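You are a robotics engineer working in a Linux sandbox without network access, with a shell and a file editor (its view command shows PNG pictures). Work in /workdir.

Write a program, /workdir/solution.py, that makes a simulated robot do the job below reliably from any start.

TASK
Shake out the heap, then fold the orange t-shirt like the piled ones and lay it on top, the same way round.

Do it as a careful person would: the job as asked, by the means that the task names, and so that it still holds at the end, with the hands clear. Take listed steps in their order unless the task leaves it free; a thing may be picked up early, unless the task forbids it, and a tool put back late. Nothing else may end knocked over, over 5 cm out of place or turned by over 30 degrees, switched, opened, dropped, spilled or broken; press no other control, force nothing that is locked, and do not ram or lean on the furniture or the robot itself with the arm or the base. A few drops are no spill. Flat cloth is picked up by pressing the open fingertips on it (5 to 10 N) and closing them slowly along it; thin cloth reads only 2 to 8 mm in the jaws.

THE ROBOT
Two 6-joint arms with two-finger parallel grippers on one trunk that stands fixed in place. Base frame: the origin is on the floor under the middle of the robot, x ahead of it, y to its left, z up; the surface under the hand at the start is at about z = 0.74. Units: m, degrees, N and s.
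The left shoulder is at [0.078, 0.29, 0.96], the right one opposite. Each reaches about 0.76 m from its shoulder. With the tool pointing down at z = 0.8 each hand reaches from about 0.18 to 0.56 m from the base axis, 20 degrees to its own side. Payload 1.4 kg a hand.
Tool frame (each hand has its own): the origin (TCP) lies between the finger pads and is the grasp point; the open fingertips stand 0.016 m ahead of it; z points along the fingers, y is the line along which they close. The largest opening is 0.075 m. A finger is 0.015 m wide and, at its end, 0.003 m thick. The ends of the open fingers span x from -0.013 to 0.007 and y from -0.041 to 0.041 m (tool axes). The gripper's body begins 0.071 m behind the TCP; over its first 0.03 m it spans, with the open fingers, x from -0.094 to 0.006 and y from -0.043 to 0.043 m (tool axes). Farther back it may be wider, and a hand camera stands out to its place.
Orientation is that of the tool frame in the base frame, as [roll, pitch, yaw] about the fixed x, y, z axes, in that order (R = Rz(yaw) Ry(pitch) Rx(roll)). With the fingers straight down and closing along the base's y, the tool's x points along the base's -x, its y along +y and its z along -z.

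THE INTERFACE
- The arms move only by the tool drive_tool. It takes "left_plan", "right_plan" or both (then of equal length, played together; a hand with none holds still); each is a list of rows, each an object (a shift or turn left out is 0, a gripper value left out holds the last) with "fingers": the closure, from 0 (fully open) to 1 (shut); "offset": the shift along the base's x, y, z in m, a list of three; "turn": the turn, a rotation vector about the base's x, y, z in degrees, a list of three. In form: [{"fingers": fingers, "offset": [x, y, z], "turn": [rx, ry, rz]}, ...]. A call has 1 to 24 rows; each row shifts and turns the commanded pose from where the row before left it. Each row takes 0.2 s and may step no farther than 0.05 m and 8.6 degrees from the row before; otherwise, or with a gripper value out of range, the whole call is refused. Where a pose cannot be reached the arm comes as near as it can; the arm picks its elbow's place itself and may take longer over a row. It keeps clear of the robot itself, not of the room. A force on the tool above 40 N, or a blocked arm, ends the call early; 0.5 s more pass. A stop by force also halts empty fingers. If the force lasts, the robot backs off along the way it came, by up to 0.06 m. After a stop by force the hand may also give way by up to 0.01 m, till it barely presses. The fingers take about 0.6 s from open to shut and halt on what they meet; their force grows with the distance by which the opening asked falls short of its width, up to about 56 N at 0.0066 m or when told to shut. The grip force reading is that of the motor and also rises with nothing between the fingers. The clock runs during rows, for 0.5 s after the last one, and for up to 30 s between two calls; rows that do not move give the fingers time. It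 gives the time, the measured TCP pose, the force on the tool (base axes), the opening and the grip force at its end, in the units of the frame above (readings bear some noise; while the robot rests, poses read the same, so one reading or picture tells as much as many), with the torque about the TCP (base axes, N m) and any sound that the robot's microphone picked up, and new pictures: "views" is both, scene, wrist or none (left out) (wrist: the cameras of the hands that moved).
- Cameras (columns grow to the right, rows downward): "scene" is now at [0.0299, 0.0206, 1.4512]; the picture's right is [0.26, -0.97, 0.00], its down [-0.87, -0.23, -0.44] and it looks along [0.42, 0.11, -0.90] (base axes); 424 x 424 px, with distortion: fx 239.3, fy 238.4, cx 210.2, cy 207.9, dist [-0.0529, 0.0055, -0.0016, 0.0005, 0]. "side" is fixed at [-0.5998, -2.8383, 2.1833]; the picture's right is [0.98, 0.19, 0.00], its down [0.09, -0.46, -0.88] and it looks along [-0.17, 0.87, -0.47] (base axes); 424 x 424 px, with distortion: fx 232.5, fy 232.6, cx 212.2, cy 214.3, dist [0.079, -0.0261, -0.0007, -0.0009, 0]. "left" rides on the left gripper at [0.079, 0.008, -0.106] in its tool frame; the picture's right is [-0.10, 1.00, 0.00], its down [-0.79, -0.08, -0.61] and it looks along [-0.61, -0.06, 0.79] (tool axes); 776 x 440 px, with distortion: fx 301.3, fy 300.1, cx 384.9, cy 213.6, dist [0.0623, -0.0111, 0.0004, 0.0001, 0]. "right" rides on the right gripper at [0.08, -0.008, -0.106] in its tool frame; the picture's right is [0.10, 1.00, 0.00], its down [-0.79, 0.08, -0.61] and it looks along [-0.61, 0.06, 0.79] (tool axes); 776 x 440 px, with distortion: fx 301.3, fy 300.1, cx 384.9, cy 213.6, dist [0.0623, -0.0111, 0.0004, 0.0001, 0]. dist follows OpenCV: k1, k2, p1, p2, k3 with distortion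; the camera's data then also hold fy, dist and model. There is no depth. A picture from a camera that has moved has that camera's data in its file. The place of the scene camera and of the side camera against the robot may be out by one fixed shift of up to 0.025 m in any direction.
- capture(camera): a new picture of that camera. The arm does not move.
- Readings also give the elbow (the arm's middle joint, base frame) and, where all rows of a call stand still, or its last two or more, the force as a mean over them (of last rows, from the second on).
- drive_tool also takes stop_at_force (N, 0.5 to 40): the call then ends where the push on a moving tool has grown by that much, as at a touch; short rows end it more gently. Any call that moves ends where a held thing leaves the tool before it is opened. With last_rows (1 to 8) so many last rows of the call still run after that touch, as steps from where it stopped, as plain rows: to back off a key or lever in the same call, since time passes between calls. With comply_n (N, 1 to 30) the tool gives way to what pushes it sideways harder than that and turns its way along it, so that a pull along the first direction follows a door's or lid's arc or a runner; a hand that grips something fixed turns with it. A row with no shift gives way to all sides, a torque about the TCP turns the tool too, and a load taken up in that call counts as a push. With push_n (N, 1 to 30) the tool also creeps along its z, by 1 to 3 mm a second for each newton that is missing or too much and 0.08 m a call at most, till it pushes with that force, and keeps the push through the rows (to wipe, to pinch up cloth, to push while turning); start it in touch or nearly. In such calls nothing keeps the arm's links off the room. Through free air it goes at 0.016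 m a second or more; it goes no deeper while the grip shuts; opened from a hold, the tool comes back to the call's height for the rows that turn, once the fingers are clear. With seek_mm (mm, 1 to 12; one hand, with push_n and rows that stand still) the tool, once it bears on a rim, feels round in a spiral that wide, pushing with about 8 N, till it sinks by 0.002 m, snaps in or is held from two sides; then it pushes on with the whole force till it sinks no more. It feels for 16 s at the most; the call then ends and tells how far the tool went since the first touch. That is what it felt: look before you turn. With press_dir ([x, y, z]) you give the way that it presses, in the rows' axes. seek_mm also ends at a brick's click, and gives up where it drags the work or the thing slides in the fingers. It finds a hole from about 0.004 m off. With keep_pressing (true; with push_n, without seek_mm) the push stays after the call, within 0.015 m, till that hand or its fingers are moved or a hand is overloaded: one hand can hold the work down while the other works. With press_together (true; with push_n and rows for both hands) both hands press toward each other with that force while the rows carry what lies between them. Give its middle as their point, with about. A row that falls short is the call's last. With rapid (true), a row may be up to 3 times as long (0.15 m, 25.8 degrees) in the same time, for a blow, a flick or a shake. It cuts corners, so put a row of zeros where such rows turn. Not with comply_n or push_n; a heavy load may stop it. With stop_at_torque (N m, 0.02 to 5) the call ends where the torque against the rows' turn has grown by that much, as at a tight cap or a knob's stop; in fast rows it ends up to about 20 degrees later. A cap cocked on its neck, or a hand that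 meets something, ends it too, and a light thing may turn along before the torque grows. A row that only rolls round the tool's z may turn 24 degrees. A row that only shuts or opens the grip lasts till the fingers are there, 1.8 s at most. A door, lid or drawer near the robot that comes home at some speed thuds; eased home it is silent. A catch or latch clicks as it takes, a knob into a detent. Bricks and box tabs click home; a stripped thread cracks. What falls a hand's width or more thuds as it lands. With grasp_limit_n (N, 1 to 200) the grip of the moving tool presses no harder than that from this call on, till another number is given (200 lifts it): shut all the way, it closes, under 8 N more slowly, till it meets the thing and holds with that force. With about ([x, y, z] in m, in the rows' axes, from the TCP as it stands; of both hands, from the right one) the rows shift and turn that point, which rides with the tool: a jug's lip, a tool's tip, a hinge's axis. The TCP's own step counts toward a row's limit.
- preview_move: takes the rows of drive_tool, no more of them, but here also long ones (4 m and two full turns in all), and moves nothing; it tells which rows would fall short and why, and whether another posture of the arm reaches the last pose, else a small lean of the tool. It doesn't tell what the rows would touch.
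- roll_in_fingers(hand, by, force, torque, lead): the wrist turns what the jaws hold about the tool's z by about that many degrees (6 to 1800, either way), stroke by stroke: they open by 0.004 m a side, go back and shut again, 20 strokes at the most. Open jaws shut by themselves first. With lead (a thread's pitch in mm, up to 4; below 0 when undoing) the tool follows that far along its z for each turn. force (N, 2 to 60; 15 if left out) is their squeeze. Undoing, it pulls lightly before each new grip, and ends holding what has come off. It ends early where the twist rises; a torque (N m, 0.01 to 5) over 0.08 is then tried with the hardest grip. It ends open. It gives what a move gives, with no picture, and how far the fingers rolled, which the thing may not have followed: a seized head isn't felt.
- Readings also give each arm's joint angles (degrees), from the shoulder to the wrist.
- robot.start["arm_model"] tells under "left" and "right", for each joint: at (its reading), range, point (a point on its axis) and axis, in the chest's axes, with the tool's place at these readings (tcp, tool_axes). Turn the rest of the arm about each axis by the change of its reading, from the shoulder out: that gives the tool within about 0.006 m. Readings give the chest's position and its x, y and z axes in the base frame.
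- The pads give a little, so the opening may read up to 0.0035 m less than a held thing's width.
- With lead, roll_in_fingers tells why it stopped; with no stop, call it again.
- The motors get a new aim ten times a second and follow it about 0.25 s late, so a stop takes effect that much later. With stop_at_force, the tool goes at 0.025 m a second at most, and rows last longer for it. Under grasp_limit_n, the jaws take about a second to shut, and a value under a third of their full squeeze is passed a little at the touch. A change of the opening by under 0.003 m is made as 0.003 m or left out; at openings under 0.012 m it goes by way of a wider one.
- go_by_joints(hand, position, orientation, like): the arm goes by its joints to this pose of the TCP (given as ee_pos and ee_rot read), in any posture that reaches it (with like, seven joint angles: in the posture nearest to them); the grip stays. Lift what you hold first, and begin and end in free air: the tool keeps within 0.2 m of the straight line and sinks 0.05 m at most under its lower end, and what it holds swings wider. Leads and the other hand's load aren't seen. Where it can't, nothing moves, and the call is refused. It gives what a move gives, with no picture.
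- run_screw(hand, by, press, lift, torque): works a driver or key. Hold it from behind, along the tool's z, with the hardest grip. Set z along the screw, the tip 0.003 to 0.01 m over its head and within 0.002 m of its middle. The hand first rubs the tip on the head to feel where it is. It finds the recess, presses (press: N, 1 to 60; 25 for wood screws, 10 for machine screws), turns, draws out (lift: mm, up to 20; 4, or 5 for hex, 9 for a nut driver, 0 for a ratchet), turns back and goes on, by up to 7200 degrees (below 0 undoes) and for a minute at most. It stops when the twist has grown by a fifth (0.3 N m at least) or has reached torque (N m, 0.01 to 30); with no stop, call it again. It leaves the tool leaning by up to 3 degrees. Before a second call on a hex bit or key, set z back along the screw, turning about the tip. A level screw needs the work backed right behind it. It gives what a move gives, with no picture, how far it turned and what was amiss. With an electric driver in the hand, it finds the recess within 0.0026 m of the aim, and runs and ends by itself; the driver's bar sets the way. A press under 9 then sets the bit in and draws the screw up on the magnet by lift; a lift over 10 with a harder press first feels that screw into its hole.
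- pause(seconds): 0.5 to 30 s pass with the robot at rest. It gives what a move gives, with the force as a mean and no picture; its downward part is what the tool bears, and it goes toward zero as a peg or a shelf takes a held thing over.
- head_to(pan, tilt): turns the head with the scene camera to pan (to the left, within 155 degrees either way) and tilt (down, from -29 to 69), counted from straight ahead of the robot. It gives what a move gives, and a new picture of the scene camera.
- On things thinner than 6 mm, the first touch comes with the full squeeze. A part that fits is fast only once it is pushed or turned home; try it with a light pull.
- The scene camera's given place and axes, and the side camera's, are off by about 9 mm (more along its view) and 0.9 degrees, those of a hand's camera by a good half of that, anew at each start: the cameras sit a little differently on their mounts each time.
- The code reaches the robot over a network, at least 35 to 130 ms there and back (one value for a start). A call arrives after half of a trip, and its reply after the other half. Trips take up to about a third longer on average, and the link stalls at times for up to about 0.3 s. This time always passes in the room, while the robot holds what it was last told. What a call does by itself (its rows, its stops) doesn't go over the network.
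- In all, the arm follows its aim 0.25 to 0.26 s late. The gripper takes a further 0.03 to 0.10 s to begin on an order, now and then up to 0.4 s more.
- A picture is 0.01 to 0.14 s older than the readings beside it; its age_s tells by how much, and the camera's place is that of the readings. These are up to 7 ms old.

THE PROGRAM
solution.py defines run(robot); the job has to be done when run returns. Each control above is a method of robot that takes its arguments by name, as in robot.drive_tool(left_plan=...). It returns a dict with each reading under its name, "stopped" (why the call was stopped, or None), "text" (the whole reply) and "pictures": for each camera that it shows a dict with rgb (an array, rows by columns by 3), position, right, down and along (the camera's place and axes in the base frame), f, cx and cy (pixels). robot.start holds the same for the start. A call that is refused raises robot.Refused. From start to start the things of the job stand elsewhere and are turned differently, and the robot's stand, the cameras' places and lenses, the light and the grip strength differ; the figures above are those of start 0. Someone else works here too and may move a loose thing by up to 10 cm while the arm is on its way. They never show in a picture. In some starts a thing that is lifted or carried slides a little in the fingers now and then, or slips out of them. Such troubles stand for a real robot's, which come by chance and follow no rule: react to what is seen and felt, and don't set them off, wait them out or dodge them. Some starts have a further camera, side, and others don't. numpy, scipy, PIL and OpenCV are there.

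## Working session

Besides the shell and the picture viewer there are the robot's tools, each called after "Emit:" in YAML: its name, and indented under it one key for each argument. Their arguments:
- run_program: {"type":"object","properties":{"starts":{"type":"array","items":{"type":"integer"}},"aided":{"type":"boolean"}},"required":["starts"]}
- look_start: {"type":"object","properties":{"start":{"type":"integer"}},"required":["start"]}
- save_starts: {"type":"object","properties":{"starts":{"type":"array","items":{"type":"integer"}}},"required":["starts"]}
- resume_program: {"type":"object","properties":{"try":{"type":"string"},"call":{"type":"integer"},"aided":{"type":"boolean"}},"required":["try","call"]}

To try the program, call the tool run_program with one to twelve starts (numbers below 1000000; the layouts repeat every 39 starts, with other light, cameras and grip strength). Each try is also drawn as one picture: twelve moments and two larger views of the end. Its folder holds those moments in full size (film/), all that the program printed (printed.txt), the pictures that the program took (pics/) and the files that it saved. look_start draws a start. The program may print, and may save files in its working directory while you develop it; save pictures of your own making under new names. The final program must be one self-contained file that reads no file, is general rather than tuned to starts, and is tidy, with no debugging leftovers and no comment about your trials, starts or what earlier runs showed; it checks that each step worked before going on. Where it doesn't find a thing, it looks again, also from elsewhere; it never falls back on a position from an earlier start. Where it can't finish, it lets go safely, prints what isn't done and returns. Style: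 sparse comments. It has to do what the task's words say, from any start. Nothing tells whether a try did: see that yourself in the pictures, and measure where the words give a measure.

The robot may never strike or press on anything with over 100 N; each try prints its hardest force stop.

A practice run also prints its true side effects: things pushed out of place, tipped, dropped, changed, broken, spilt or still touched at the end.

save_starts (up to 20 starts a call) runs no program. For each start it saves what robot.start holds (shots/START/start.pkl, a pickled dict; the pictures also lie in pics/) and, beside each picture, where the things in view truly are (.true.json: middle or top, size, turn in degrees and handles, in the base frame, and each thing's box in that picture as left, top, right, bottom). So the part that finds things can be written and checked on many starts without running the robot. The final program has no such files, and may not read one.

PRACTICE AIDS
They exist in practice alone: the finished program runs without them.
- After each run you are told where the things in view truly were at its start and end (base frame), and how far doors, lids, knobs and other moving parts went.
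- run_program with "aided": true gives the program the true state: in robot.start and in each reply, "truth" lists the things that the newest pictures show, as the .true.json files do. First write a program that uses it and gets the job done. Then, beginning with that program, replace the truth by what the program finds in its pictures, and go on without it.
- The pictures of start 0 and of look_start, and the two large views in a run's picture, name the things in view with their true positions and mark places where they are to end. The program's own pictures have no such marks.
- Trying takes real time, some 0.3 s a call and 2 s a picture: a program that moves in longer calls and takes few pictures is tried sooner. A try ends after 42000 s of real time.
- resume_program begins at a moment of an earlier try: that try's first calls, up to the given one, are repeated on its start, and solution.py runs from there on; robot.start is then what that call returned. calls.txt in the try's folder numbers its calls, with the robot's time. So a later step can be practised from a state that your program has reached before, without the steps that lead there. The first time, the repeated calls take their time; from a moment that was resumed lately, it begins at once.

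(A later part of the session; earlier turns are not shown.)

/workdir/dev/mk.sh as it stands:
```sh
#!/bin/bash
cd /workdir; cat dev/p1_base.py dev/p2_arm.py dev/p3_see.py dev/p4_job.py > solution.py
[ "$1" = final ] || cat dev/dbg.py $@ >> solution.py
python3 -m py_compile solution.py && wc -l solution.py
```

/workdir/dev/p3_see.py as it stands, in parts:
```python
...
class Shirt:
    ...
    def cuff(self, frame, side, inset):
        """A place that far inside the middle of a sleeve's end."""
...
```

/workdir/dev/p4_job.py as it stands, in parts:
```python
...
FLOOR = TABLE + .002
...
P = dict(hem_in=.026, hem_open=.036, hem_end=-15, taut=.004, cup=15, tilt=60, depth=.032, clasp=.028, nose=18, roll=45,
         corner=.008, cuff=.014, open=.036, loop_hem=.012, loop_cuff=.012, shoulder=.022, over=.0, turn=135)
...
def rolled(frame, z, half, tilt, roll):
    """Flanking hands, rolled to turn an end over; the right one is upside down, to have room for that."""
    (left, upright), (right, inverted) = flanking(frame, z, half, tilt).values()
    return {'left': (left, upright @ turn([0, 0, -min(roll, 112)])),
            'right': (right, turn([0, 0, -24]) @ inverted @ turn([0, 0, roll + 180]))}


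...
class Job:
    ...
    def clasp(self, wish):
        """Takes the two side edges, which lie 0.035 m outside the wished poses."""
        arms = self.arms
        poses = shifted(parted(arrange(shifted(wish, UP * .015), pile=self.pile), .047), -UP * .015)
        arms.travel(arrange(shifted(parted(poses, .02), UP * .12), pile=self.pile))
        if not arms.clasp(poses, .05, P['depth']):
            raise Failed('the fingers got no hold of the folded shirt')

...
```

```bash
cd /workdir; cat dev/p3_see.py
```

```text
# ---------------------------------------------------------------- sight

def outline(corners, z, step=.005):
    """Points along a closed line of (along, across) corners, and the normals on its left."""
    points, normals = [], []
    for a, b in zip(corners, np.roll(corners, -1, 0)):
        length = np.linalg.norm(b - a)
        count = max(1, int(length / step))
        points += [[*(a + (b - a) * (i + .5) / count), z] for i in range(count)]
        normals += [vec(a[1] - b[1], b[0] - a[0], 0) / length] * count
    return np.array(points), np.array(normals)


def joined(*outlines):
    return tuple(np.vstack(parts) for parts in zip(*outlines))


# The shirt's frame has its origin in the star on the chest.
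HEM, NECK, COLLAR = -.219, .125, .141
HALF = [(HEM, .135), (-.015, .135), (-.03, .169), (.045, .216), (.103, .113), (.13, .056), (.141, .047),
        (.129, .025)]
SHIRT = np.array(HALF + [(NECK, 0)] + [(a, -b) for a, b in HALF[::-1]])
STAR = np.array([unit(36 * i)[:2] * (.016 if i % 2 else .04) for i in range(10)])
FOLDED = np.array([(-.083, .062), (-.072, .068), (-.022, .077), (.048, .079), (.066, .075), (.079, .054),
                   (.089, .048), (.083, .03), (.079, 0), (.081, -.02), (.088, -.037), (.078, -.043),
                   (.075, -.062), (.066, -.073), (.05, -.079), (-.064, -.075), (-.077, -.066),
                   (-.083, -.04), (-.087, 0)])
FLAT_EDGES = joined(outline(SHIRT, TABLE + .004), outline(STAR, TABLE + .007))
BODY_EDGES = [part[[along > -.17 and abs(across) < .136 for along, across, _ in outline(SHIRT, 0)[0]]]
              for part in outline(SHIRT, TABLE + .004)]
PILE_EDGES = outline(FOLDED, PILE_TOP - .01)
ORANGE, TEAL = 1, -1
CELL = .002
GRID = np.stack(np.meshgrid(np.arange(.13, .75, CELL), np.arange(-.64, .6, CELL), [0.], indexing='ij'),
                -1)[:, :, 0]


class View:
    """A picture with its camera."""

    def __init__(self, picture):
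        self.position = np.array(picture['position'], float)
        self.axes = np.array([picture[key] for key in ('right', 'down', 'along')], float).T
        self.focal = vec(picture['f'], picture.get('fy', picture['f']))
        self.centre = vec(picture['cx'], picture['cy'])
        self.lens = picture.get('dist', np.zeros(5))
        self.rgb = cv2.GaussianBlur(picture['rgb'].astype(np.float32), (0, 0), .6) + 3

    def moved(self, change, pivot):
        view, rotation = copy.copy(self), turn(change[3:])
        view.position = pivot + rotation @ (self.position - pivot) + change[:3]
        view.axes = rotation @ self.axes
        return view

    def project(self, points):
        seen = (points - self.position) @ self.axes
        x, y = np.moveaxis(seen[..., :2] / np.maximum(seen[..., 2:], 1e-3), -1, 0)
        k1, k2, p1, p2 = self.lens[:4]
        r = np.minimum(x * x + y * y, 3)
        gain = 1 + k1 * r + k2 * r * r
        return self.centre + self.focal * np.stack([x * gain + 2 * p1 * x * y + p2 * (r + 2 * x * x),
                                                    y * gain + 2 * p2 * x * y + p1 * (r + 2 * y * y)], -1)

    def sample(self, points):
        pixels = self.project(points).astype(np.float32)
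        return cv2.remap(self.rgb, pixels, None, cv2.INTER_LINEAR, borderValue=(np.nan,) * 3)

    def cover(self, colour, z):
        """Over GRID at height z: 1 where the colour shows, -1 where another does, 0 where unseen."""
        rgb = self.sample(GRID + UP * z)
        hue = np.log(rgb[..., 0] / rgb[..., 1])
        return np.nan_to_num(np.sign(hue - .22 if colour == ORANGE else -.37 - hue))

    def edges(self, colour, points, normals, reach):
        """Where the colour ends along each normal: which were found, their pixels, the pixel normals."""
        offsets = np.linspace(-reach, reach, 41)
        rgb = self.sample(points[:, None] + normals[:, None] * offsets[:, None])
        hue = colour * np.log(rgb[..., 0] / rgb[..., 1])
        level = np.where(hue > (.22 if colour == ORANGE else .37), 1, 0)
        width = int(np.clip(.05 / reach, 2, 8))
        crossing = (level[:, :-2 * width] > level[:, 2 * width:]) & np.isfinite(hue[:, 2 * width:])
        chroma = colour * (rgb[..., 0] - rgb[..., 1])
        drop = np.where(crossing, np.nan_to_num(chroma[:, :-2 * width] - chroma[:, 2 * width:]), 0)
        middle = offsets[width:-width]
        best = middle[(drop * (1 - .5 * np.abs(middle) / reach)).argmax(1)]
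        weight = np.maximum(drop, 0) ** 2 * (np.abs(middle - best[:, None]) < .004)
        found = drop.max(1) > 12
        spots = points + normals * ((weight @ middle) / (weight.sum(1) + 1e-9))[:, None]
        pixels = self.project(spots)
        tangent = self.project(spots + np.cross(UP, normals) * 1e-3) - pixels
        return found, pixels[found], (tangent[:, ::-1] * vec(1, -1) / np.sqrt(dot(tangent, tangent)))[found]


def hand_view(picture, tip, attitude, opening):
    """A hand's view, set right on its mount by the fingertips that it shows, with the fingers blanked."""
    view = View(picture)
    ends = tip + np.outer([-1, 1], attitude[:, 1] * (opening / 2 + .0025)) + attitude[:, 0] * .004
    seen = []
    for column, row in view.project(ends).round().astype(int):
        patch = view.rgb[row - 45:row + 45, column - 35:column + 35]
        behind, finger = patch[:8].reshape(-1, 3), patch[-8:].reshape(-1, 3)
        finger = finger[np.argsort(finger.sum(1))[:100]].mean(0)
        behind = np.median(behind, 0)
        dark = biggest((patch - (behind + finger) / 2) @ (behind - finger) < 0)
        top = dark.any(1).argmax()
        seen.append([column - 35 + np.nonzero(dark[top:top + 3])[1].mean(), row - 45 + top] if top
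                    else [np.nan] * 2)
    if np.isfinite(seen).all():
        def misfit(x):
            return np.r_[(view.moved(np.r_[x * .005, 0, 0, 0], tip).project(ends) - seen).ravel(), x]
        fit = least_squares(misfit, np.zeros(3))
        if fit.cost < 15:
            view = view.moved(np.r_[fit.x * .005, 0, 0, 0], tip)
    (left, row), (right, _) = view.project(ends)
    rows, columns = np.indices(view.rgb.shape[:2])
    view.rgb[rows > row - 14 + .8 * np.maximum(np.maximum(left - 15 - columns, columns - right - 15), 0)] = np.nan
    return view


def biggest(mask):
    count, labels, stats, _ = cv2.connectedComponentsWithStats(mask.astype(np.uint8), connectivity=4)
    return labels == 1 + stats[1:, 4].argmax() if count > 1 else mask


def drawn(corners, frame):
    cells = (frame.world(np.c_[corners, np.zeros(len(corners))]) - GRID[0, 0])[:, 1::-1] / CELL
    mask = np.zeros(GRID.shape[:2], np.uint8)
    return cv2.fillPoly(mask, [np.round(cells * 16).astype(np.int32)], 1, shift=4) > 0


def overlap(a, b):
    return (a & b).sum() / max((a | b).sum(), 1)


def adjust(views, things, reaches=(.02, .012, .008, .006)):
    """Fits cameras and things to the edges seen.

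    views: (view, pivot, spread of its six errors); things: (colour, edges, frame).
    """
    def state(x):
        cameras, places = x[:6 * len(views)].reshape(-1, 6), x[6 * len(views):].reshape(-1, 3)
        return ([view.moved(c * spread, pivot) for (view, pivot, spread), c in zip(views, cameras)],
                [frame.moved(*(p * vec(.03, .03, 10))) for (_, _, frame), p in zip(things, places)])

    def misfit(x):
        cameras, frames = state(x)
        return np.concatenate([x] + [
            dot(cameras[i].project(frames[j].world(things[j][1][0][found])) - pixels, normals)[:, 0]
            * 200 / cameras[i].rgb.shape[1] for i, j, (found, pixels, normals) in matches])

    x = np.zeros(6 * len(views) + 3 * len(things))
    for reach in reaches:
        cameras, frames = state(x)
        matches = [(i, j, camera.edges(colour, frames[j].world(points), normals @ frames[j].axes, reach))
                   for i, camera in enumerate(cameras) for j, (colour, (points, normals), _) in enumerate(things)]
        x = least_squares(misfit, x, loss='soft_l1', xtol=1e-3, max_nfev=12).x
    return state(x)


def locate(view, colour, edges, frame):
    return adjust([(view, view.position, np.zeros(6))], [(colour, edges, frame)])[1][0]


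def best_turn(mask, corners, middle):
    angle = max(range(-180, 180, 4), key=lambda a: overlap(mask, drawn(corners, Frame(*middle[:2], a))))
    return Frame(*middle[:2], angle)


def find_pile(view):
    top = biggest(view.cover(TEAL, PILE_TOP - .01) > 0)
    if not .018 < top.sum() * CELL ** 2 < .032:
        return None
    rough = best_turn(top, FOLDED, GRID[top].mean(0))
    fits = [locate(view, TEAL, PILE_EDGES, rough.moved(angle=angle)) for angle in (0, 90, 180, -90)]
    pile = max(fits, key=lambda frame: overlap(top, drawn(FOLDED, frame)))
    return Frame(pile.x, pile.y, (pile.angle + 180) % 360 - 180)


class Shirt:
    """What a view shows of the shirt on the table."""

    def __init__(self, view):
        self.view = view
        cloth = biggest(view.cover(ORANGE, TABLE + .007) > 0)
        self.mask = binary_fill_holes(cloth)
        self.area = self.mask.sum() * CELL ** 2
        star = biggest(self.mask & ~cloth)
        self.star = GRID[star].mean(0) if .0009 < star.sum() * CELL ** 2 < .003 else None

    def spread(self):
        """Its frame if it lies open with the front up."""
        if self.star is None:
            return None
        frame = locate(self.view, ORANGE, FLAT_EDGES, best_turn(self.mask, SHIRT, self.star))
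        return frame if overlap(self.mask, drawn(SHIRT, frame)) > .75 else None

    def face_down(self):
        """Its frame, with the first axis toward the hem, if it lies open."""
        middle = GRID[self.mask].mean(0)
        frame = best_turn(self.mask, SHIRT + (.034, 0), middle).moved(.034)
        frame = locate(self.view, ORANGE, BODY_EDGES, frame)
        return Frame(frame.x, frame.y, frame.angle % 360 - 180)

    def cuff(self, frame, side, inset):
        """A place that far inside the middle of a sleeve's end."""
        cells = frame.local(GRID[self.mask])[:, :2]
        sleeve = cells[(side * cells[:, 1] > .145) & (cells[:, 0] < .05)]
        if len(sleeve) * CELL ** 2 < .0008:
            return None
        way = sleeve.mean(0) - (-.045, side * .115)
        way /= np.linalg.norm(way)
        line = (sleeve - sleeve.mean(0)) @ vec(way, (-way[1], way[0])).T
        return sleeve.mean(0) + way * (line[np.abs(line[:, 1]) < .01, 0].max() - inset)

    def edge(self, frame, along, side):
        """How far the cloth goes to that side at this place on the first axis."""
        return self.reach(frame.moved(angle=90), -along, side)

    def reach(self, frame, across, sign):
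        """How far the cloth goes toward the collar (sign 1) or the hem (sign -1) on that line."""
        cells = frame.local(GRID[self.mask])
        along = cells[np.abs(cells[:, 1] - across) < .008, 0] * sign
        return sign * np.percentile(along, 99.5) if len(along) else 0.

    def box(self, angle, top):
        """The middle of the folded shirt, turned nearly by angle, with its half length and half width."""
        cells = GRID[binary_fill_holes(self.view.cover(ORANGE, top) > 0) & self.mask]
        frame = Frame(*cells.mean(0)[:2], angle)
        for _ in range(3):
            local = frame.local(cells)
            stations = np.linspace(*np.percentile(local[:, 0], [12, 85]), 9)
            sides = np.array([np.percentile(local[np.abs(local[:, 0] - a) < .006, 1], [0, 100]) for a in stations])
            slope, across = np.polyfit(stations, sides.mean(1), 1)
            ends = np.percentile(local[np.abs(local[:, 1]) < .06, 0], [.3, 99.7])
            frame = frame.moved(ends.mean(), across, np.degrees(slope))
        return frame, np.ptp(ends) / 2, np.diff(sides).mean() / 2


def offset_between(scene, hand, colour, z):
    """How far the hand's view puts a thing from where the scene's view does."""
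    a, b = (view.cover(colour, z).astype(np.float32) for view in (scene, hand))
    score = cv2.matchTemplate(a, b[35:-35, 35:-35], cv2.TM_CCORR)
    return vec(*(35 - np.array(np.unravel_index(score.argmax(), score.shape))) * CELL, 0)
```

```bash
cd /workdir; cat dev/p4_job.py; cat dev/dbg.py; cat dev/v.py
```

```text
# ---------------------------------------------------------------- the job

FLOOR = TABLE + .002
GAZES = ((-8, 62), (-22, 58), (8, 58))
TRAY_HALF_WIDTH = .115
P = dict(hem_in=.026, hem_open=.036, hem_end=-15, taut=.004, cup=15, tilt=60, depth=.032, clasp=.028, nose=18, roll=45,
         corner=.008, cuff=.014, open=.036, loop_hem=.012, loop_cuff=.012, shoulder=.022, over=.0, turn=135)


def opposed(frame, z, half, pitch=0, toe=0):
    """Hands leaning in from the two sides, closing along the shirt; pitch and toe swing the fingers ahead."""
    both = turn([0, 0, frame.angle]) @ turn([0, -pitch, 0])
    return {hand: (frame(0, SIDE[hand] * half, z), both @ facing((toe - 90) * SIDE[hand], 18)) for hand in HANDS}


def flanking(frame, z, half, tilt, pitch=0):
    """Hands tilted in from the two sides, one finger over the other."""
    both = turn([0, 0, frame.angle]) @ turn([0, -pitch, 0])
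    return {hand: (frame(0, SIDE[hand] * half, z), both @ facing(0, 0, -SIDE[hand] * tilt)) for hand in HANDS}


def rolled(frame, z, half, tilt, roll):
    """Flanking hands, rolled to turn an end over; the right one is upside down, to have room for that."""
    (left, upright), (right, inverted) = flanking(frame, z, half, tilt).values()
    return {'left': (left, upright @ turn([0, 0, -min(roll, 112)])),
            'right': (right, turn([0, 0, -24]) @ inverted @ turn([0, 0, roll + 180]))}


def arch(start, end):
    """Poses on a flat arch from one to the other."""
    return [{hand: (tip + (end[hand][0] - tip) * (1 - np.cos(np.pi * share)) / 2
                    + UP * .4 * np.linalg.norm(end[hand][0] - tip) * np.sin(np.pi * share),
                    turn(turn_between(attitude, end[hand][1]) * share) @ attitude)
             for hand, (tip, attitude) in start.items()} for share in np.linspace(0, 1, 7)[1:]]


def reaching(hand, tip):
    """The attitude in which that hand most easily gets to a place on the table."""
    way = tip[:2] - vec(.06, .3 * SIDE[hand])
    heading = np.degrees(np.arctan2(way[1], way[0]))
    return facing(heading * np.interp(np.linalg.norm(way), (.5, .65), (.3, 1)),
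                  np.interp(np.linalg.norm(way), (.3, .5, .7), (0, 15, 48)))


class Job:
    def __init__(self, robot):
        self.robot, self.arms = robot, Arms(robot)
        self.gaze, self.camera_shift, self.camera_turn = None, np.zeros(3), np.eye(3)
        self.scene = self.shirt = self.pile = None

    def view(self, reading):
        view = View(reading['pictures']['scene'])
        view.position, view.axes = view.position + self.camera_shift, view.axes @ self.camera_turn
        return view

    def see(self, scene):
        self.scene, self.shirt, self.pile = scene, Shirt(scene), find_pile(scene)
        return self.pile is not None and self.shirt.area > .005

    def look(self):
        self.arms.park()
        for gaze in GAZES:
            reading = (self.robot.capture(camera='scene') if gaze == self.gaze
                       else self.robot.head_to(pan=gaze[0], tilt=gaze[1]))
            self.gaze = gaze
            if self.see(self.view(reading)):
                return
        raise Failed('the shirt and the pile are not both in sight')

    def calibrate(self):
        """Sets the head's camera right by what the hands' cameras see from close by."""
        arms, scene, shirt = self.arms, self.scene, self.shirt.spread()
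        arms.travel(arrange({'left': (shirt(-.02, 0, .79), facing(shirt.angle, -10)),
                             'right': (self.pile(0, 0, .83), facing(self.pile.angle, -10))}),
                    rest=1, views='wrist')
        views = [(hand_view(arms.reading['pictures'][hand], *arms.pose(hand), arms.reading[hand + '_finger_gap']),
                  arms.pose(hand)[0], vec(.004, .004, .004, 3, 3, 3)) for hand in HANDS]
        rough = scene.moved(np.r_[offset_between(scene, views[0][0], ORANGE, TABLE + .005), 0, 0, 0], scene.position)
        self.see(rough)
        cameras, _ = adjust([(rough, rough.position, vec(.02, .02, .02, .7, .7, .7))] + views,
                            [(ORANGE, FLAT_EDGES, self.shirt.spread()), (TEAL, PILE_EDGES, self.pile)],
                            (.025, .02, .012, .008, .006))
        self.camera_shift = cameras[0].position - scene.position
        self.camera_turn = scene.axes.T @ cameras[0].axes
        self.see(cameras[0])
        arms.go(arrange(shifted(arms.aim, UP * .07)))

    def carry(self, *wishes, **options):
        self.arms.carry(*[arrange(wish, pile=self.pile) for wish in wishes], **options)

    def take(self, wish, opening=.045):
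        poses = arrange(wish, level=True, pile=self.pile)
        self.arms.travel(arrange(shifted(parted(poses, .025), UP * .1), pile=self.pile))
        for _ in range(3):
            if self.arms.pinch(poses, opening):
                return poses
            self.arms.let_go()
        raise Failed('the fingers got no hold of the shirt')

    def clasp(self, wish):
        """Takes the two side edges, which lie 0.035 m outside the wished poses."""
        arms = self.arms
        poses = shifted(parted(arrange(shifted(wish, UP * .015), pile=self.pile), .047), -UP * .015)
        arms.travel(arrange(shifted(parted(poses, .02), UP * .12), pile=self.pile))
        if not arms.clasp(poses, .05, P['depth']):
            raise Failed('the fingers got no hold of the folded shirt')

    def berth(self):
        """Where the middle of the shirt can lie with room for a hand between it and the pile."""
        rim = max(self.pile(x - self.pile.x, TRAY_HALF_WIDTH)[1] for x in (.34, .42))
        return Frame(.38, max(rim + .175, .06), 5)

    def shake_out(self, shirt):
        """Lifts the shirt by its hem, shakes it and lays it face down with the collar toward the robot."""
        grip, place = shirt.moved(HEM + P['hem_in']), self.berth().moved(0, .07)
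        held = self.take(opposed(grip, FLOOR, .11), opening=P['hem_open'])
        half = np.linalg.norm(self.arms.pose('left')[0] - self.arms.pose('right')[0]) / 2 + P['taut']

        def holding(frame, height, pitch):
            return opposed(frame, FLOOR + height, half, pitch, P['cup'])

        self.carry(shifted(held, UP * .08 + shirt.axes[0] * .01), holding(grip.moved(.12), .26, 20),
                   holding(place.moved(-.06), .4, 30), speed=.2)
        high = arrange(holding(place.moved(-.06), .42, 30))
        low = shifted(high, -UP * .045)
        self.arms.play([high, low] * 3 + [low] * 2, rapid=True)
        self.carry(holding(place.moved(-.14), .37, 20), speed=.12)
        self.carry(*[holding(place.moved(along), height, pitch) for along, height, pitch in (
            (-.13, .33, 20), (-.055, .26, 15), (.06, .155, 10), (.15, .07, 0), (.2, .014, P['hem_end']))], speed=.15)
        self.arms.let_go()
        return place

    def fold_side(self, back, side, goal):
        """Draws the shirt taut to the goal by a hem corner and a cuff, and lays that side over the back."""
        hem = self.shirt.reach(back, side * .1, 1) - .02
        cuff = self.shirt.cuff(back, side, P['cuff'])
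        if cuff is None:
            raise Failed('a sleeve is hidden')
        corner = back(hem, self.shirt.edge(back, hem, side) - side * P['corner'], FLOOR)
        held = self.take({'left': (corner, facing(back.angle, 25)),
                          'right': (back(*cuff, FLOOR), reaching('right', back(*cuff)))}, opening=P['open'])
        roll = turn(goal.axes[0] * side * P['roll'])
        taut, laid = {}, {}
        for hand, along, out, loop, rise in (('left', hem, .135 - P['corner'], P['loop_hem'], .012),
                                             ('right', cuff[0], .1925 - .85 * P['cuff'], P['loop_cuff'], .025)):
            attitude = held[hand][1]
            out -= abs(attitude[:, 1] @ back.axes[1]) * P['open'] / 2
            taut[hand] = goal(along, side * out, FLOOR + rise), attitude
            laid[hand] = goal(along, side * (.163 + loop - out), FLOOR + .018), roll @ attitude
        taut, laid = arrange(taut, pile=self.pile), arrange(laid)
        self.carry(shifted(held, UP * .012), taut, speed=.1)
        self.carry(*arch(taut, laid), speed=.1)
        self.arms.let_go()

    def fold_over(self, strip, length):
        """Carries the shoulders over on to the hem."""
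        along = np.mean([self.shirt.reach(strip, across, -1) for across in (-.065, .065)]) + P['shoulder']
        right, left = (self.shirt.edge(strip, along + .005, side) for side in (-1, 1))
        grip, half = strip.moved(along, (left + right) / 2), (left - right) / 2
        self.clasp(rolled(grip, FLOOR, half - .035, P['tilt'], 0))
        half += .016 - P['depth']
        start = arrange(rolled(grip, FLOOR + .02, half, P['tilt'], 0), pile=self.pile)
        laid = arrange(rolled(strip.moved(-along + P['over']), FLOOR + .025, half, 50, P['turn']), pile=self.pile)
        self.carry(start, *arch(start, laid), speed=.12)
        self.arms.unclasp()
        return strip.moved(length / 2)

    def stack(self, packet, half):
        """Takes the folded shirt by its two side edges and sets it on the pile."""
        arms, along, nose = self.arms, P['clasp'], P['nose']
        grip, place = packet.moved(along), self.pile.moved(along)
        self.clasp(flanking(grip, FLOOR, half - .035, P['tilt']))
        half += .016 - P['depth']
        self.carry(flanking(grip, .8, half, P['tilt'], nose), flanking(grip, .92, half, 50, nose), speed=.1)
        self.carry(*[flanking(grip.toward(place, share), .92, half, 50, nose) for share in (.25, .5, .75, 1)], speed=.15)
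        self.carry(flanking(place.moved(.012), .85, half, 50, nose), flanking(place.moved(.008), .825, half, 50, nose * .7),
                   flanking(place, PILE_TOP + .008, half, 50), speed=.05)
        arms.unclasp()

    def do(self):
        self.look()
        self.calibrate()
        self.shake_out(self.shirt.spread())
        self.look()
        back = self.shirt.face_down()
        goal = self.berth().moved(back.x - .38)
        self.fold_side(back, -1, goal)
        self.look()
        back = goal.moved(0, self.shirt.edge(goal, .12, 1) - .135)
        self.fold_side(back, 1, back.moved(0, .022))
        self.look()
        strip, length, half = self.shirt.box(back.angle, TABLE + .015)
        place = self.fold_over(strip, length)
        self.look()
        packet, length, half = self.shirt.box(place.angle, TABLE + .025)
        self.stack(packet, half)
        self.arms.park()


def run(robot):
    Job(robot).do()


# ================================================================ development only
import os, time, traceback, pickle
START = int(os.getcwd().split('start')[-1].split('_')[0]) if 'start' in os.getcwd() else 0
LOG = open('log.txt', 'w')
def log(*a): print(*a, file=LOG, flush=True)
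def truth_frames(T):
    o = [t for t in T if 'orange' in t['name']]; p = [t for t in T if 'teal' in t['name']]
    return (o[0] if o else None), (Frame(*p[0]['centre'][:2], p[0]['yaw'] + 90) if p else None)
def fs(f): return 'None' if f is None else '(%.3f %.3f %.1f)' % (f.x, f.y, f.angle)
class Spy:
    def __init__(s, robot): s.robot = robot; s.start = robot.start; s.Refused = robot.Refused; s.t0 = time.time(); s.job = None; s.n = 0; s.T = robot.start.get('truth')
    def __getattr__(s, name):
        def call(**k):
            fr = [f.name for f in traceback.extract_stack()[:-1] if f.name not in ('<module>', 'run', 'run0', 'play', 'go', '<listcomp>', 'see')]
            fr = fr[fr.index('do') + 1:] if 'do' in fr else fr[-3:]
            tag = '>'.join(fr)
            if name == 'drive_tool' and 'views' not in k:
                for key, v in SPY_VIEWS.items():
                    if tag.startswith(key[0]) and key[1] in tag: k['views'] = v
            r = getattr(s.robot, name)(**k); s.n += 1
            line = '%03d %-28s t=%.0f/%.0f' % (s.n, tag, r.get('time', 0), time.time() - s.t0)
            if name == 'drive_tool':
                for h in HANDS:
                    if h + '_plan' in k:
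                        R = Rotation.from_euler('xyz', r[h + '_ee_rot'], degrees=True).as_matrix(); p = np.array(r[h + '_ee_pos']) + TIP * R[:, 2]
                        line += ' | %s %s e%s F%s g%.4f' % (h[0], p.round(3), ((p - s.job.arms.aim[h][0]) * 1e3).round().astype(int), np.round(r.get(h + '_mean force', r[h + '_force'])).astype(int), r[h + '_finger_gap'])
            log(line)
            if r.get('stopped') or 'short by' in r.get('text', ''):
                t = [l for l in r['text'].split('\n') if 'short by' in l or 'stopped in' in l]; log('   !!', t); print('!!', s.n, tag, str(t)[:160])
            if r.get('truth') and r.get('pictures'):
                s.T = r['truth']; o, p = truth_frames(s.T)
                if o: log('      T', 'c',  o['centre'], 'top', o['top_z'], 'open', o['lies_open'], 'neck', o['neck'], 'own', o['own_corners'], 'pile', fs(p), 'corners', o['corners'])
            return r
        return call
SPY_VIEWS = {('fold_over', 'carry'): 'both', ('fold_over', 'clasp'): 'wrist', ('fold_side', 'carry'): 'both', ('stack', 'carry'): 'both'}
see0 = Job.see
def see(self, scene):
    ok = see0(self, scene); pickle.dump(scene, open('see%03d.pkl' % self.robot.n, 'wb'), protocol=4) if 0 else np.savez_compressed('see%03d.npz' % self.robot.n, rgb=(scene.rgb - 3).round().clip(0, 255).astype(np.uint8), position=scene.position, axes=scene.axes, focal=scene.focal, centre=scene.centre, lens=scene.lens); sh = self.shirt; sp = sh.spread(); hv = None
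    msg = 'see: pile %s area %.4f' % (fs(self.pile), sh.area)
    if sp: msg += ' spread %s ov %.3f hem %s' % (fs(sp), overlap(sh.mask, drawn(SHIRT, sp)), [round(float(sh.reach(sp, a, -1)), 3) for a in (.1, 0, -.1)])
    if sh.area < .07: bx = sh.box(15, TABLE + .02); msg += ' box %s %.3f x %.3f' % (fs(bx[0]), 2 * bx[1], 2 * bx[2]); print(msg[msg.index(' box'):])
    if hv: msg += ' halved %s fold %.3f slope %.2f hemtips %s' % (fs(hv[0]), hv[1], hv[2], [round(float(sh.reach(hv[0], a, 1)), 3) for a in (.125, -.125)])
    if self.robot.T:
        o, p = truth_frames(self.robot.T); f = sp or (hv and hv[0])
        if p and self.pile: msg += ' | pile err %s %.1f' % ((p.local(self.pile(0, 0))[:2] * 1e3).round(), self.pile.angle - p.angle)
        if o and f: msg += ' neck %s open %.2f top %.3f hem %s' % ((f.local(np.array(o['neck']))[:2] * 1e3).round(), o['lies_open'], o['top_z'], (f.local(np.array(o['own_corners'][:2]))[:, :2] * 1e3).round().tolist())
    log('   ', msg)
    return ok
Job.see = see
init0 = Job.__init__
def init(self, robot): init0(self, robot); robot.job = self
Job.__init__ = init
run0 = run
def closeup(spy):
    job = spy.job; p = job.pile
    if spy.T: p = truth_frames(spy.T)[1] or p
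    job.arms.travel(arrange({'right': (p(-.05, 0, .92), facing(p.angle, -5))}), views='wrist', openings=[.075])
    job.arms.travel(arrange({'right': (p(-.12, 0, .87), facing(p.angle, 25))}), views='wrist')
    job.arms.park(views='scene')
    pickle.dump((job.camera_shift, job.camera_turn), open('cam.pkl', 'wb'))
    o, p = truth_frames(spy.T or [])
    if o and p: print('END c', (p.local(np.array(o['centre']))[:2] * 1e3).round(), 'top', o['top_z'], 'neck', (p.local(np.array(o['neck']))[:2] * 1e3).round())
def run(robot):
    spy = Spy(robot)
    if 'VARIANTS' in globals(): P.update(VARIANTS[START // 39 % len(VARIANTS)])
    try: run0(spy)
    except Failed as e: print('FAILED', e); return
    closeup(spy)
VARIANTS = [{}, dict(hem_in=.01, hem_open=.04, clasp=.015, nose=10)]
```

```bash
cd /workdir; cat dev/dry.py; cat dev/gp.py; cat dev/ev.py; cat dev/st.py; ls runs | tail -30 | tr '\n' ' '
```

```text
import sys,os,pickle,json,numpy as np,traceback
from scipy.spatial.transform import Rotation as Rot
exec(''.join(open(f'/workdir/dev/{n}.py').read() for n in('p1_base','p2_arm','p3_see','p4_job')))
def tf(T):
    o=[t for t in T if 'orange' in t['name']][0]; c=np.array(o['own_corners']); hem=c[:2].mean(0); d=o['neck']-hem; a=np.degrees(np.arctan2(d[1],d[0]))
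    p=[t for t in T if 'teal' in t['name']][0]
    return Frame(*hem[:2],a).moved(.219),Frame(*p['centre'][:2],p['yaw']+90)
class Fake:
    class Refused(Exception): pass
    def __init__(s,n):
        s.start=pickle.load(open(f'/workdir/shots/{n%39}/start.pkl','rb'))
        s.truth=json.load(open(f'/workdir/shots/{n%39}/pics/000_scene.true.json'))['things']
        s.r=dict(s.start,stopped=None,text=''); s.stats={}; s.pile=None
        s.p={h:np.array(s.r[h+'_ee_pos']) for h in HANDS}
        s.R={h:Rot.from_euler('xyz',s.r[h+'_ee_rot'],degrees=True) for h in s.p}
    def drive_tool(s,left_plan=None,right_plan=None,rapid=False,**k):
        s.r=dict(s.r); st=traceback.extract_stack(); fr=[f for f in st if f.filename=='<string>']
        tag='%s:%d>%s'%(fr[0].name,fr[0].lineno,fr[1].name if len(fr)>2 else '')
        for i in range(len(left_plan or right_plan)):
            A={}
            for h,pl in(('left',left_plan),('right',right_plan)):
                if pl:
                    row=pl[i]; m=3 if rapid else 1
                    if np.linalg.norm(row['offset'])>.05*m or np.linalg.norm(row['turn'])>8.6*m: print('REFUSED',tag,row)
                    s.p[h]=s.p[h]+row['offset']; s.R[h]=Rot.from_rotvec(row['turn'],degrees=True)*s.R[h]
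                    if 'fingers' in row: s.r[h+'_finger_gap']=round(max(.004,.075*(1-row['fingers'])),4)
                R=s.R[h].as_matrix(); tip=s.p[h]+TIP*R[:,2]; A[h]=a=Posture(h,tip,R)
                tr=a.clearance
                s.note(tag,'slack'+h[0],a.slack,-2); s.note(tag,'trunk'+h[0],tr*1e3,4)
                if 'travel' in [f.name for f in fr]: s.note(tag,'z'+h[0],(tip[2]-(.82 if np.linalg.norm(s.pile.local(tip)[:2])<.16 else .75))*1e3,8)
                p=s.p[h].copy(); p[2]=max(p[2],.743-.016*R[2,2])
                s.r[h+'_ee_pos']=p.tolist(); s.r[h+'_ee_rot']=s.R[h].as_euler('xyz',degrees=True).tolist(); s.r[h+'_force']=[0,0,7]
            s.note(tag,'gap',gaps(A['left'].balls[None],A['right'].balls[None])[0,0]*1e3,25)
        s.r['time']+=.5+.2*len(left_plan or right_plan)
        return s.r
    def note(s,tag,k,v,lim):
        if v<lim: d=s.stats.setdefault(tag,{}); d[k]=min(d.get(k,1e9),round(float(v)))
if __name__=='__main__':
  for n in (map(int,sys.argv[1:]) if sys.argv[1:] else range(20)):
    r=Fake(n); j=Job(r); S,j.pile=tf(r.truth); r.pile=j.pile; a=j.arms
    a.park()
    a.travel(arrange({'left': (S(-.02, 0, .79), facing(S.angle, -10)),'right': (j.pile(0, 0, .83), facing(j.pile.angle, -10))})); a.go(arrange(shifted(a.aim,UP*.07)))
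    def shape(c,f): sh=Shirt.__new__(Shirt); sh.mask=drawn(c,f); j.shirt=sh
    S=j.shake_out(S).moved(.02); a.park(); shape(SHIRT*(-1,1),S); G=j.berth().moved(.02); j.fold_side(S,-1,G); a.park()
    shape(SHIRT*(-1,1),G); S=G.moved(0,.022); j.fold_side(G,1,S); a.park(); shape(np.c_[-SHIRT[:,0],SHIRT[:,1].clip(-.08,.08)],S)
    S=j.fold_over(S.moved(.039),.18); a.park(); j.stack(S,.083); a.park()
    print(n,'t %.0f'%(r.r['time']),r.stats)
# gp.py cols dirs : top views with grip (cyan) and release (magenta) points of the step that follows / precedes
import sys,glob,re
sys.path.insert(0,'/workdir/dev'); from sv import *
ims=[]; idx=eval(sys.argv[1]+',')
for d in sys.argv[3:]:
    L=[l for l in open(d+'/log.txt') if re.match(r'\d\d\d ',l)]
    fs=sorted(glob.glob(d+'/see*.npz')); ns=[int(f[-7:-4]) for f in fs]+[999]
    def pts(l): return [np.array(m.split(),float) for m in re.findall(r'\| [lr] \[([^\]]*)\]',l)]
    for i in idx:
        if i>=len(fs): ims.append(ims[0]*0); continue
        s=.0015; im=rect(load(fs[i]),Frame(0,0,0),.746,(.2,.7),(-.14,.38),s)
        nxt=[l for l in L if ns[i]<int(l[:3])<ns[i+1]]; prv=[l for l in L if ns[i-1]<int(l[:3])<ns[i]]
        g=[l for l in nxt if re.search(r'>(pinch|clasp) ',l)]; r=[l for l in prv if '>carry' in l]
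        for ls,c in ((g,(0,255,255)),(r,(255,0,255))):
            for p in (pts(ls[-1]) if ls else []): cv2.drawMarker(im,(int((.38-p[1])/s),int((.7-p[0])/s)),c,0,9,1)
        cv2.putText(im,d.split('start')[-1]+':'+fs[i][-7:-4],(2,12),0,.45,(255,255,0),1); ims.append(im)
sheet(ims,int(sys.argv[2]))
# ev.py dirs : calibrated end views in the pile frame
import sys,glob,re,pickle,json
sys.path.insert(0,'/workdir/dev'); from sv import *
import vis
ims=[]
for d in sys.argv[1:]:
    sh,tw=pickle.load(open(d+'/cam.pkl','rb')); v=View(vis.load(sorted(glob.glob(d+'/pics/*_scene.png'))[-1])); v.position=v.position+sh; v.axes=v.axes@tw
    fr=Frame(*map(float,re.findall(r'pile \(([^)]*)\)',''.join(l for l in open(d+'/log.txt') if ' T c' in l))[-1].split()))
    im=rect(v,fr,.825,(-.14,.14),(-.14,.14),.0008)
    for e,c in ((0,(0,255,255)),(.025,(255,0,255))):
        cv2.rectangle(im,(int((.14-.0815-e)/.0008),int((.14-.089-e)/.0008)),(int((.14+.0815+e)/.0008),int((.14+.089+e)/.0008)),c,1)
    cv2.putText(im,d.split('start')[-1],(2,12),0,.45,(255,255,0),1); ims.append(im)
sheet(ims,4 if len(ims)>6 else 3)
# st.py dirs : strip, packet on the table (rectified), end close-ups
import sys,glob
sys.path.insert(0,'/workdir/dev'); from sv import *
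rows=[]
for d in sys.argv[1:]:
    fs=sorted(glob.glob(d+'/see*.npz')); r=[]
    for f,z in zip(fs[-2:],(.75,.76)):
        v=load(f); sh=Shirt(v); b=sh.box(15,TABLE+.02)[0]
        r.append(rect(v,b,z,(-.19,.19),(-.13,.13),.38/230)[:230,:,::-1])
    rs=sorted(glob.glob(d+'/pics/*_right.png'))
    r.append(cv2.resize(cv2.imread(rs[-2])[10:290,235:535][::-1,::-1],(246,230),interpolation=cv2.INTER_AREA))
    r=np.ascontiguousarray(np.hstack(r)); cv2.putText(r,d.split('start')[-1],(2,14),0,.5,(0,255,255),1); rows.append(r)
while len(rows)%2: rows.append(rows[0]*0)
cv2.imwrite('/workdir/m.png',np.vstack([np.hstack(rows[i:i+2]) for i in range(0,len(rows),2)]))
022_start5 022_start53 022_start58 022_start82 022_start85 022_start86 022_start97 023_start0 023_start12 023_start14 023_start19 023_start43 023_start44 023_start47 023_start52 024_start0 024_start19 024_start43 024_start44 024_start5 024_start51 024_start53 024_start8 025_start0 026_start0 026_start14 026_start19 026_start4 026_start5 026_start8 
```

```bash
cd /workdir; python3 dev/st.py runs/024_start43 runs/024_start44 2>&1 | tail -5
```

```text
(no output)
```

View /workdir/m.png

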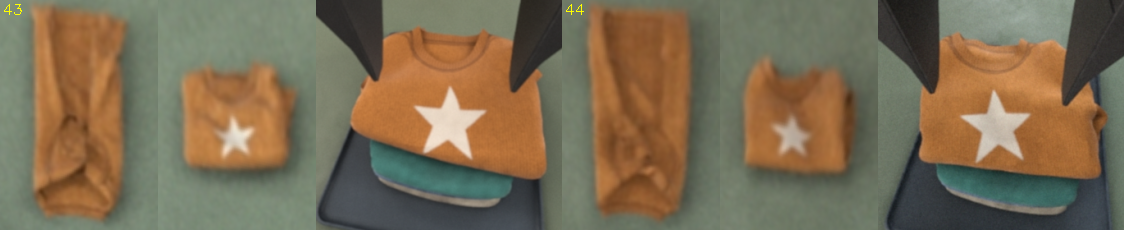

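```bash
cd /workdir; for d in runs/024_start43 runs/024_start44; do echo $d; grep -E "see:" $d/log.txt | cut -c1-200; grep -E " T c" $d/log.txt | tail -1; done; cat dev/sv.py; python3 dev/gp.py 2,3,4,5 4 runs/024_start43 runs/024_start44
```

```text
runs/024_start43
    see: pile (0.410 -0.228 14.4) area 0.1050 spread (0.459 0.199 23.7) ov 0.975 hem [-0.219, -0.219, -0.219] | pile err [-3. 29.] 1.4 neck [125. -47.] open 1.00 top 0.749 hem [[-215.0, 95.0], [-221.0
    see: pile (0.426 -0.278 14.4) area 0.1050 spread (0.475 0.149 23.7) ov 0.975 hem [-0.219, -0.219, -0.219] | pile err [  1. -23.] 1.4 neck [130.   6.] open 1.00 top 0.749 hem [[-210.0, 147.0], [-21
    see: pile (0.423 -0.260 14.8) area 0.1013 spread (0.474 0.157 23.6) ov 0.964 hem [-0.218, -0.218, -0.218] | pile err [ 2. -5.] 1.8 neck [128.  -3.] open 1.00 top 0.749 hem [[-212.0, 138.0], [-217.
    see: pile (0.423 -0.261 15.1) area 0.0894 | pile err [ 2. -5.] 2.1
    see: pile (0.423 -0.261 15.0) area 0.0681 box (0.459 0.102 -9.9) 0.322 x 0.215 | pile err [ 2. -5.] 2.0
    see: pile (0.423 -0.261 15.3) area 0.0474 box (0.463 0.087 4.8) 0.329 x 0.138 | pile err [ 2. -5.] 2.3
    see: pile (0.423 -0.261 15.2) area 0.0279 box (0.557 0.107 4.8) 0.157 x 0.172 | pile err [ 2. -5.] 2.2
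      T c [0.428, -0.259, 0.818] top 0.845 open 0.31 neck [0.504, -0.225, 0.813] own [[0.526, -0.176, 0.781], [0.487, -0.287, 0.81], [0.451, -0.273, 0.817], [0.416, -0.217, 0.813]] pile (0.420 -0.256 13.0) corners [[0.351, -0.187, 0.82], [0.381, -0.357, 0.829], [0.495, -0.344, 0.805], [0.526, -0.176, 0.781]]
runs/024_start44
    see: pile (0.399 -0.370 -22.4) area 0.0994 spread (0.468 0.029 0.7) ov 0.949 hem [-0.218, -0.218, -0.217] | pile err [ 7. -4.] -0.4 neck [113.  12.] open 1.00 top 0.749 hem [[-230.0, 144.0], [-228
    see: pile (0.389 -0.352 -22.4) area 0.0994 spread (0.458 0.047 0.7) ov 0.949 hem [-0.218, -0.218, -0.217] | pile err [-9.  9.] -0.4 neck [123.  -6.] open 1.00 top 0.749 hem [[-220.0, 126.0], [-218
    see: pile (0.393 -0.356 -22.1) area 0.1017 spread (0.459 0.049 1.0) ov 0.970 hem [-0.219, -0.219, -0.219] | pile err [-4.  7.] -0.1 neck [122.  -8.] open 1.00 top 0.749 hem [[-221.0, 126.0], [-220
    see: pile (0.393 -0.356 -22.1) area 0.0913 | pile err [-4.  7.] -0.1
    see: pile (0.392 -0.356 -22.3) area 0.0755 | pile err [-5.  7.] -0.3
    see: pile (0.393 -0.356 -22.3) area 0.0530 box (0.471 0.096 3.5) 0.329 x 0.155 | pile err [-4.  7.] -0.3
    see: pile (0.393 -0.356 -22.3) area 0.0295 box (0.568 0.108 6.7) 0.173 x 0.177 | pile err [-4.  7.] -0.3
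      T c [0.399, -0.363, 0.82] top 0.851 open 0.28 neck [0.482, -0.359, 0.809] own [[0.49, -0.335, 0.81], [0.411, -0.42, 0.816], [0.416, -0.389, 0.821], [0.406, -0.343, 0.812]] pile (0.394 -0.364 -22.0) corners [[0.311, -0.423, 0.818], [0.438, -0.449, 0.82], [0.501, -0.307, 0.803], [0.363, -0.265, 0.811]]
# sv.py mode idx cols dirs : calibrated top views; mode t (table) or p (pile)
import sys,glob,re
exec(''.join(open(f'/workdir/dev/{n}.py').read() for n in('p1_base','p2_arm','p3_see')))
def load(f):
    d=np.load(f); v=View.__new__(View)
    for k in d: setattr(v,k,d[k])
    v.rgb=v.rgb.astype(np.float32)+3; return v
def rect(v,fr,z,a,b,s):
    A,B=np.meshgrid(np.arange(a[1],a[0],-s),np.arange(b[1],b[0],-s),indexing='ij')
    px=v.project(fr.world(np.stack([A,B,A*0+z],-1))).astype(np.float32)
    return np.ascontiguousarray(cv2.remap(v.rgb,px,None,cv2.INTER_CUBIC).clip(0,255).astype(np.uint8))
def sheet(ims,cols):
    while len(ims)%cols: ims.append(ims[0]*0)
    cv2.imwrite('/workdir/m.png',np.vstack([np.hstack(ims[i:i+cols]) for i in range(0,len(ims),cols)])[:,:,::-1])
if __name__=='__main__':
    mode=sys.argv[1]; idx=eval(sys.argv[2]+','); ims=[]
    for d in sys.argv[4:]:
        fs=sorted(glob.glob(d+'/see*.npz'))
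        for i in idx:
            f=fs[min(i,len(fs)-1)]; v=load(f)
            im=rect(v,Frame(0,0,0),.746,(.2,.7),(-.16,.38),.0015)
            cv2.putText(im,d.split('start')[-1]+':'+f[-7:-4],(2,12),0,.45,(255,255,0),1); ims.append(im)
    sheet(ims,int(sys.argv[3]))
```

View /workdir/m.png

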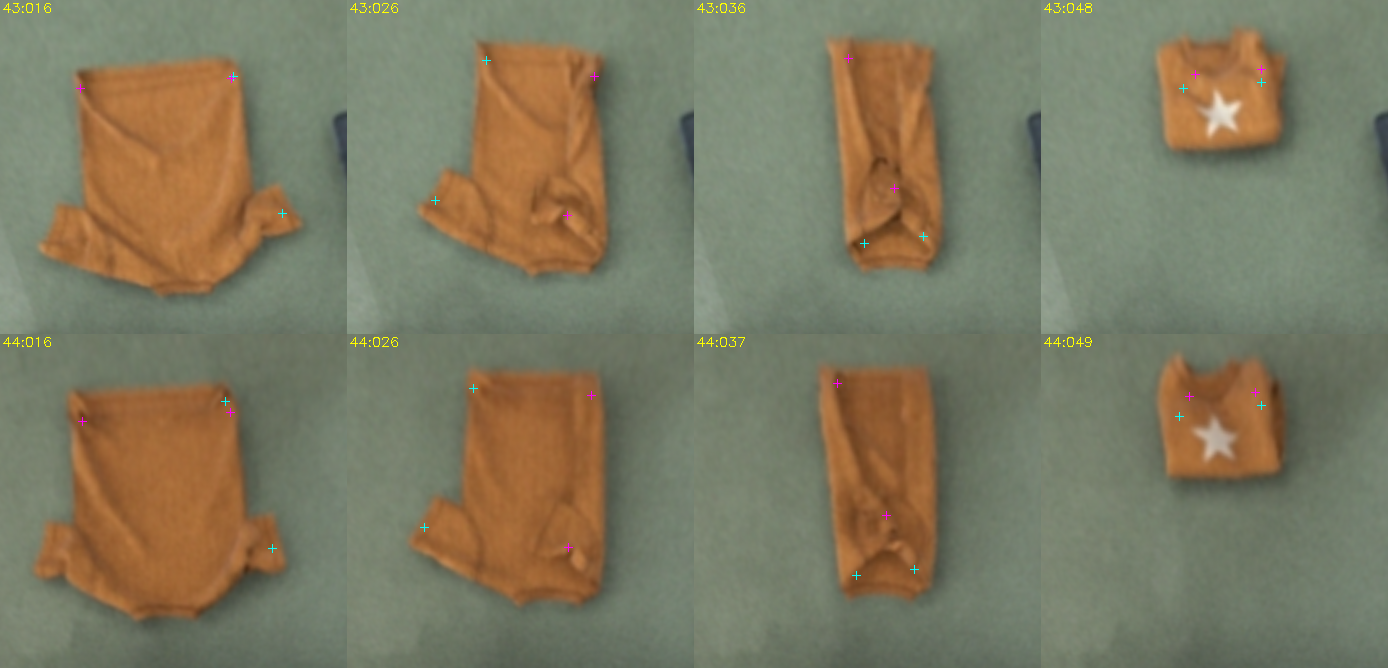

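```bash
cd /workdir; python3 - <<'E'
s=open('dev/p4_job.py').read()
s=s.replace("P = dict(hem_in=.026, hem_open=.036, hem_end=-15, taut=.004, cup=15, tilt=60, depth=.032, clasp=.028, nose=18, roll=45,\n         corner=.008, cuff=.014, open=.036, loop_hem=.012, loop_cuff=.012, shoulder=.022, over=.0, turn=135)",
"P = dict(hem_in=.014, hem_open=.04, hem_end=-15, taut=.004, cup=15, tilt=60, tilt_s=54, depth=.032, clasp=.015, nose=10, roll=45,\n         corner=.008, cuff=.014, open=.036, loop_hem=-.012, loop_cuff=.028, shoulder=.022, over=.0, turn=135)")
s=s.replace("self.clasp(rolled(grip, FLOOR, half - .035, P['tilt'], 0))","self.clasp(rolled(grip, FLOOR, half - .035, P['tilt_s'], 0))")
s=s.replace("rolled(grip, FLOOR + .02, half, P['tilt'], 0)","rolled(grip, FLOOR + .02, half, P['tilt_s'], 0)")
s=s.replace("('right', cuff[0], .1925","('right', min(cuff[0], -.0075) - .008, .1925")
open('dev/p4_job.py','w').write(s)
E
echo "VARIANTS = [{}]" > dev/v.py; dev/mk.sh dev/v.py; time python3 dev/dry.py 1 2 3 6 7 9 10 11
```

```text
848 solution.py
1 t 124 {'fold_over:736>clasp': {'trunkr': -2}, 'stack:754>unclasp': {'slackl': -9}}
2 t 122 {'fold_over:736>clasp': {'trunkr': -2}}
3 t 122 {'fold_over:736>clasp': {'trunkr': -2}}
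6 t 122 {'fold_over:736>clasp': {'trunkr': -2}}
7 t 123 {'fold_over:736>clasp': {'trunkr': -2}}
9 t 123 {'fold_over:736>clasp': {'trunkr': -2}, 'stack:754>unclasp': {'slackl': -3}}
10 t 122 {'fold_over:736>clasp': {'trunkr': -2}}
11 t 124 {'fold_over:736>clasp': {'trunkr': -2}}
real	0m54.753s
user	0m48.148s
sys	0m6.606s
```

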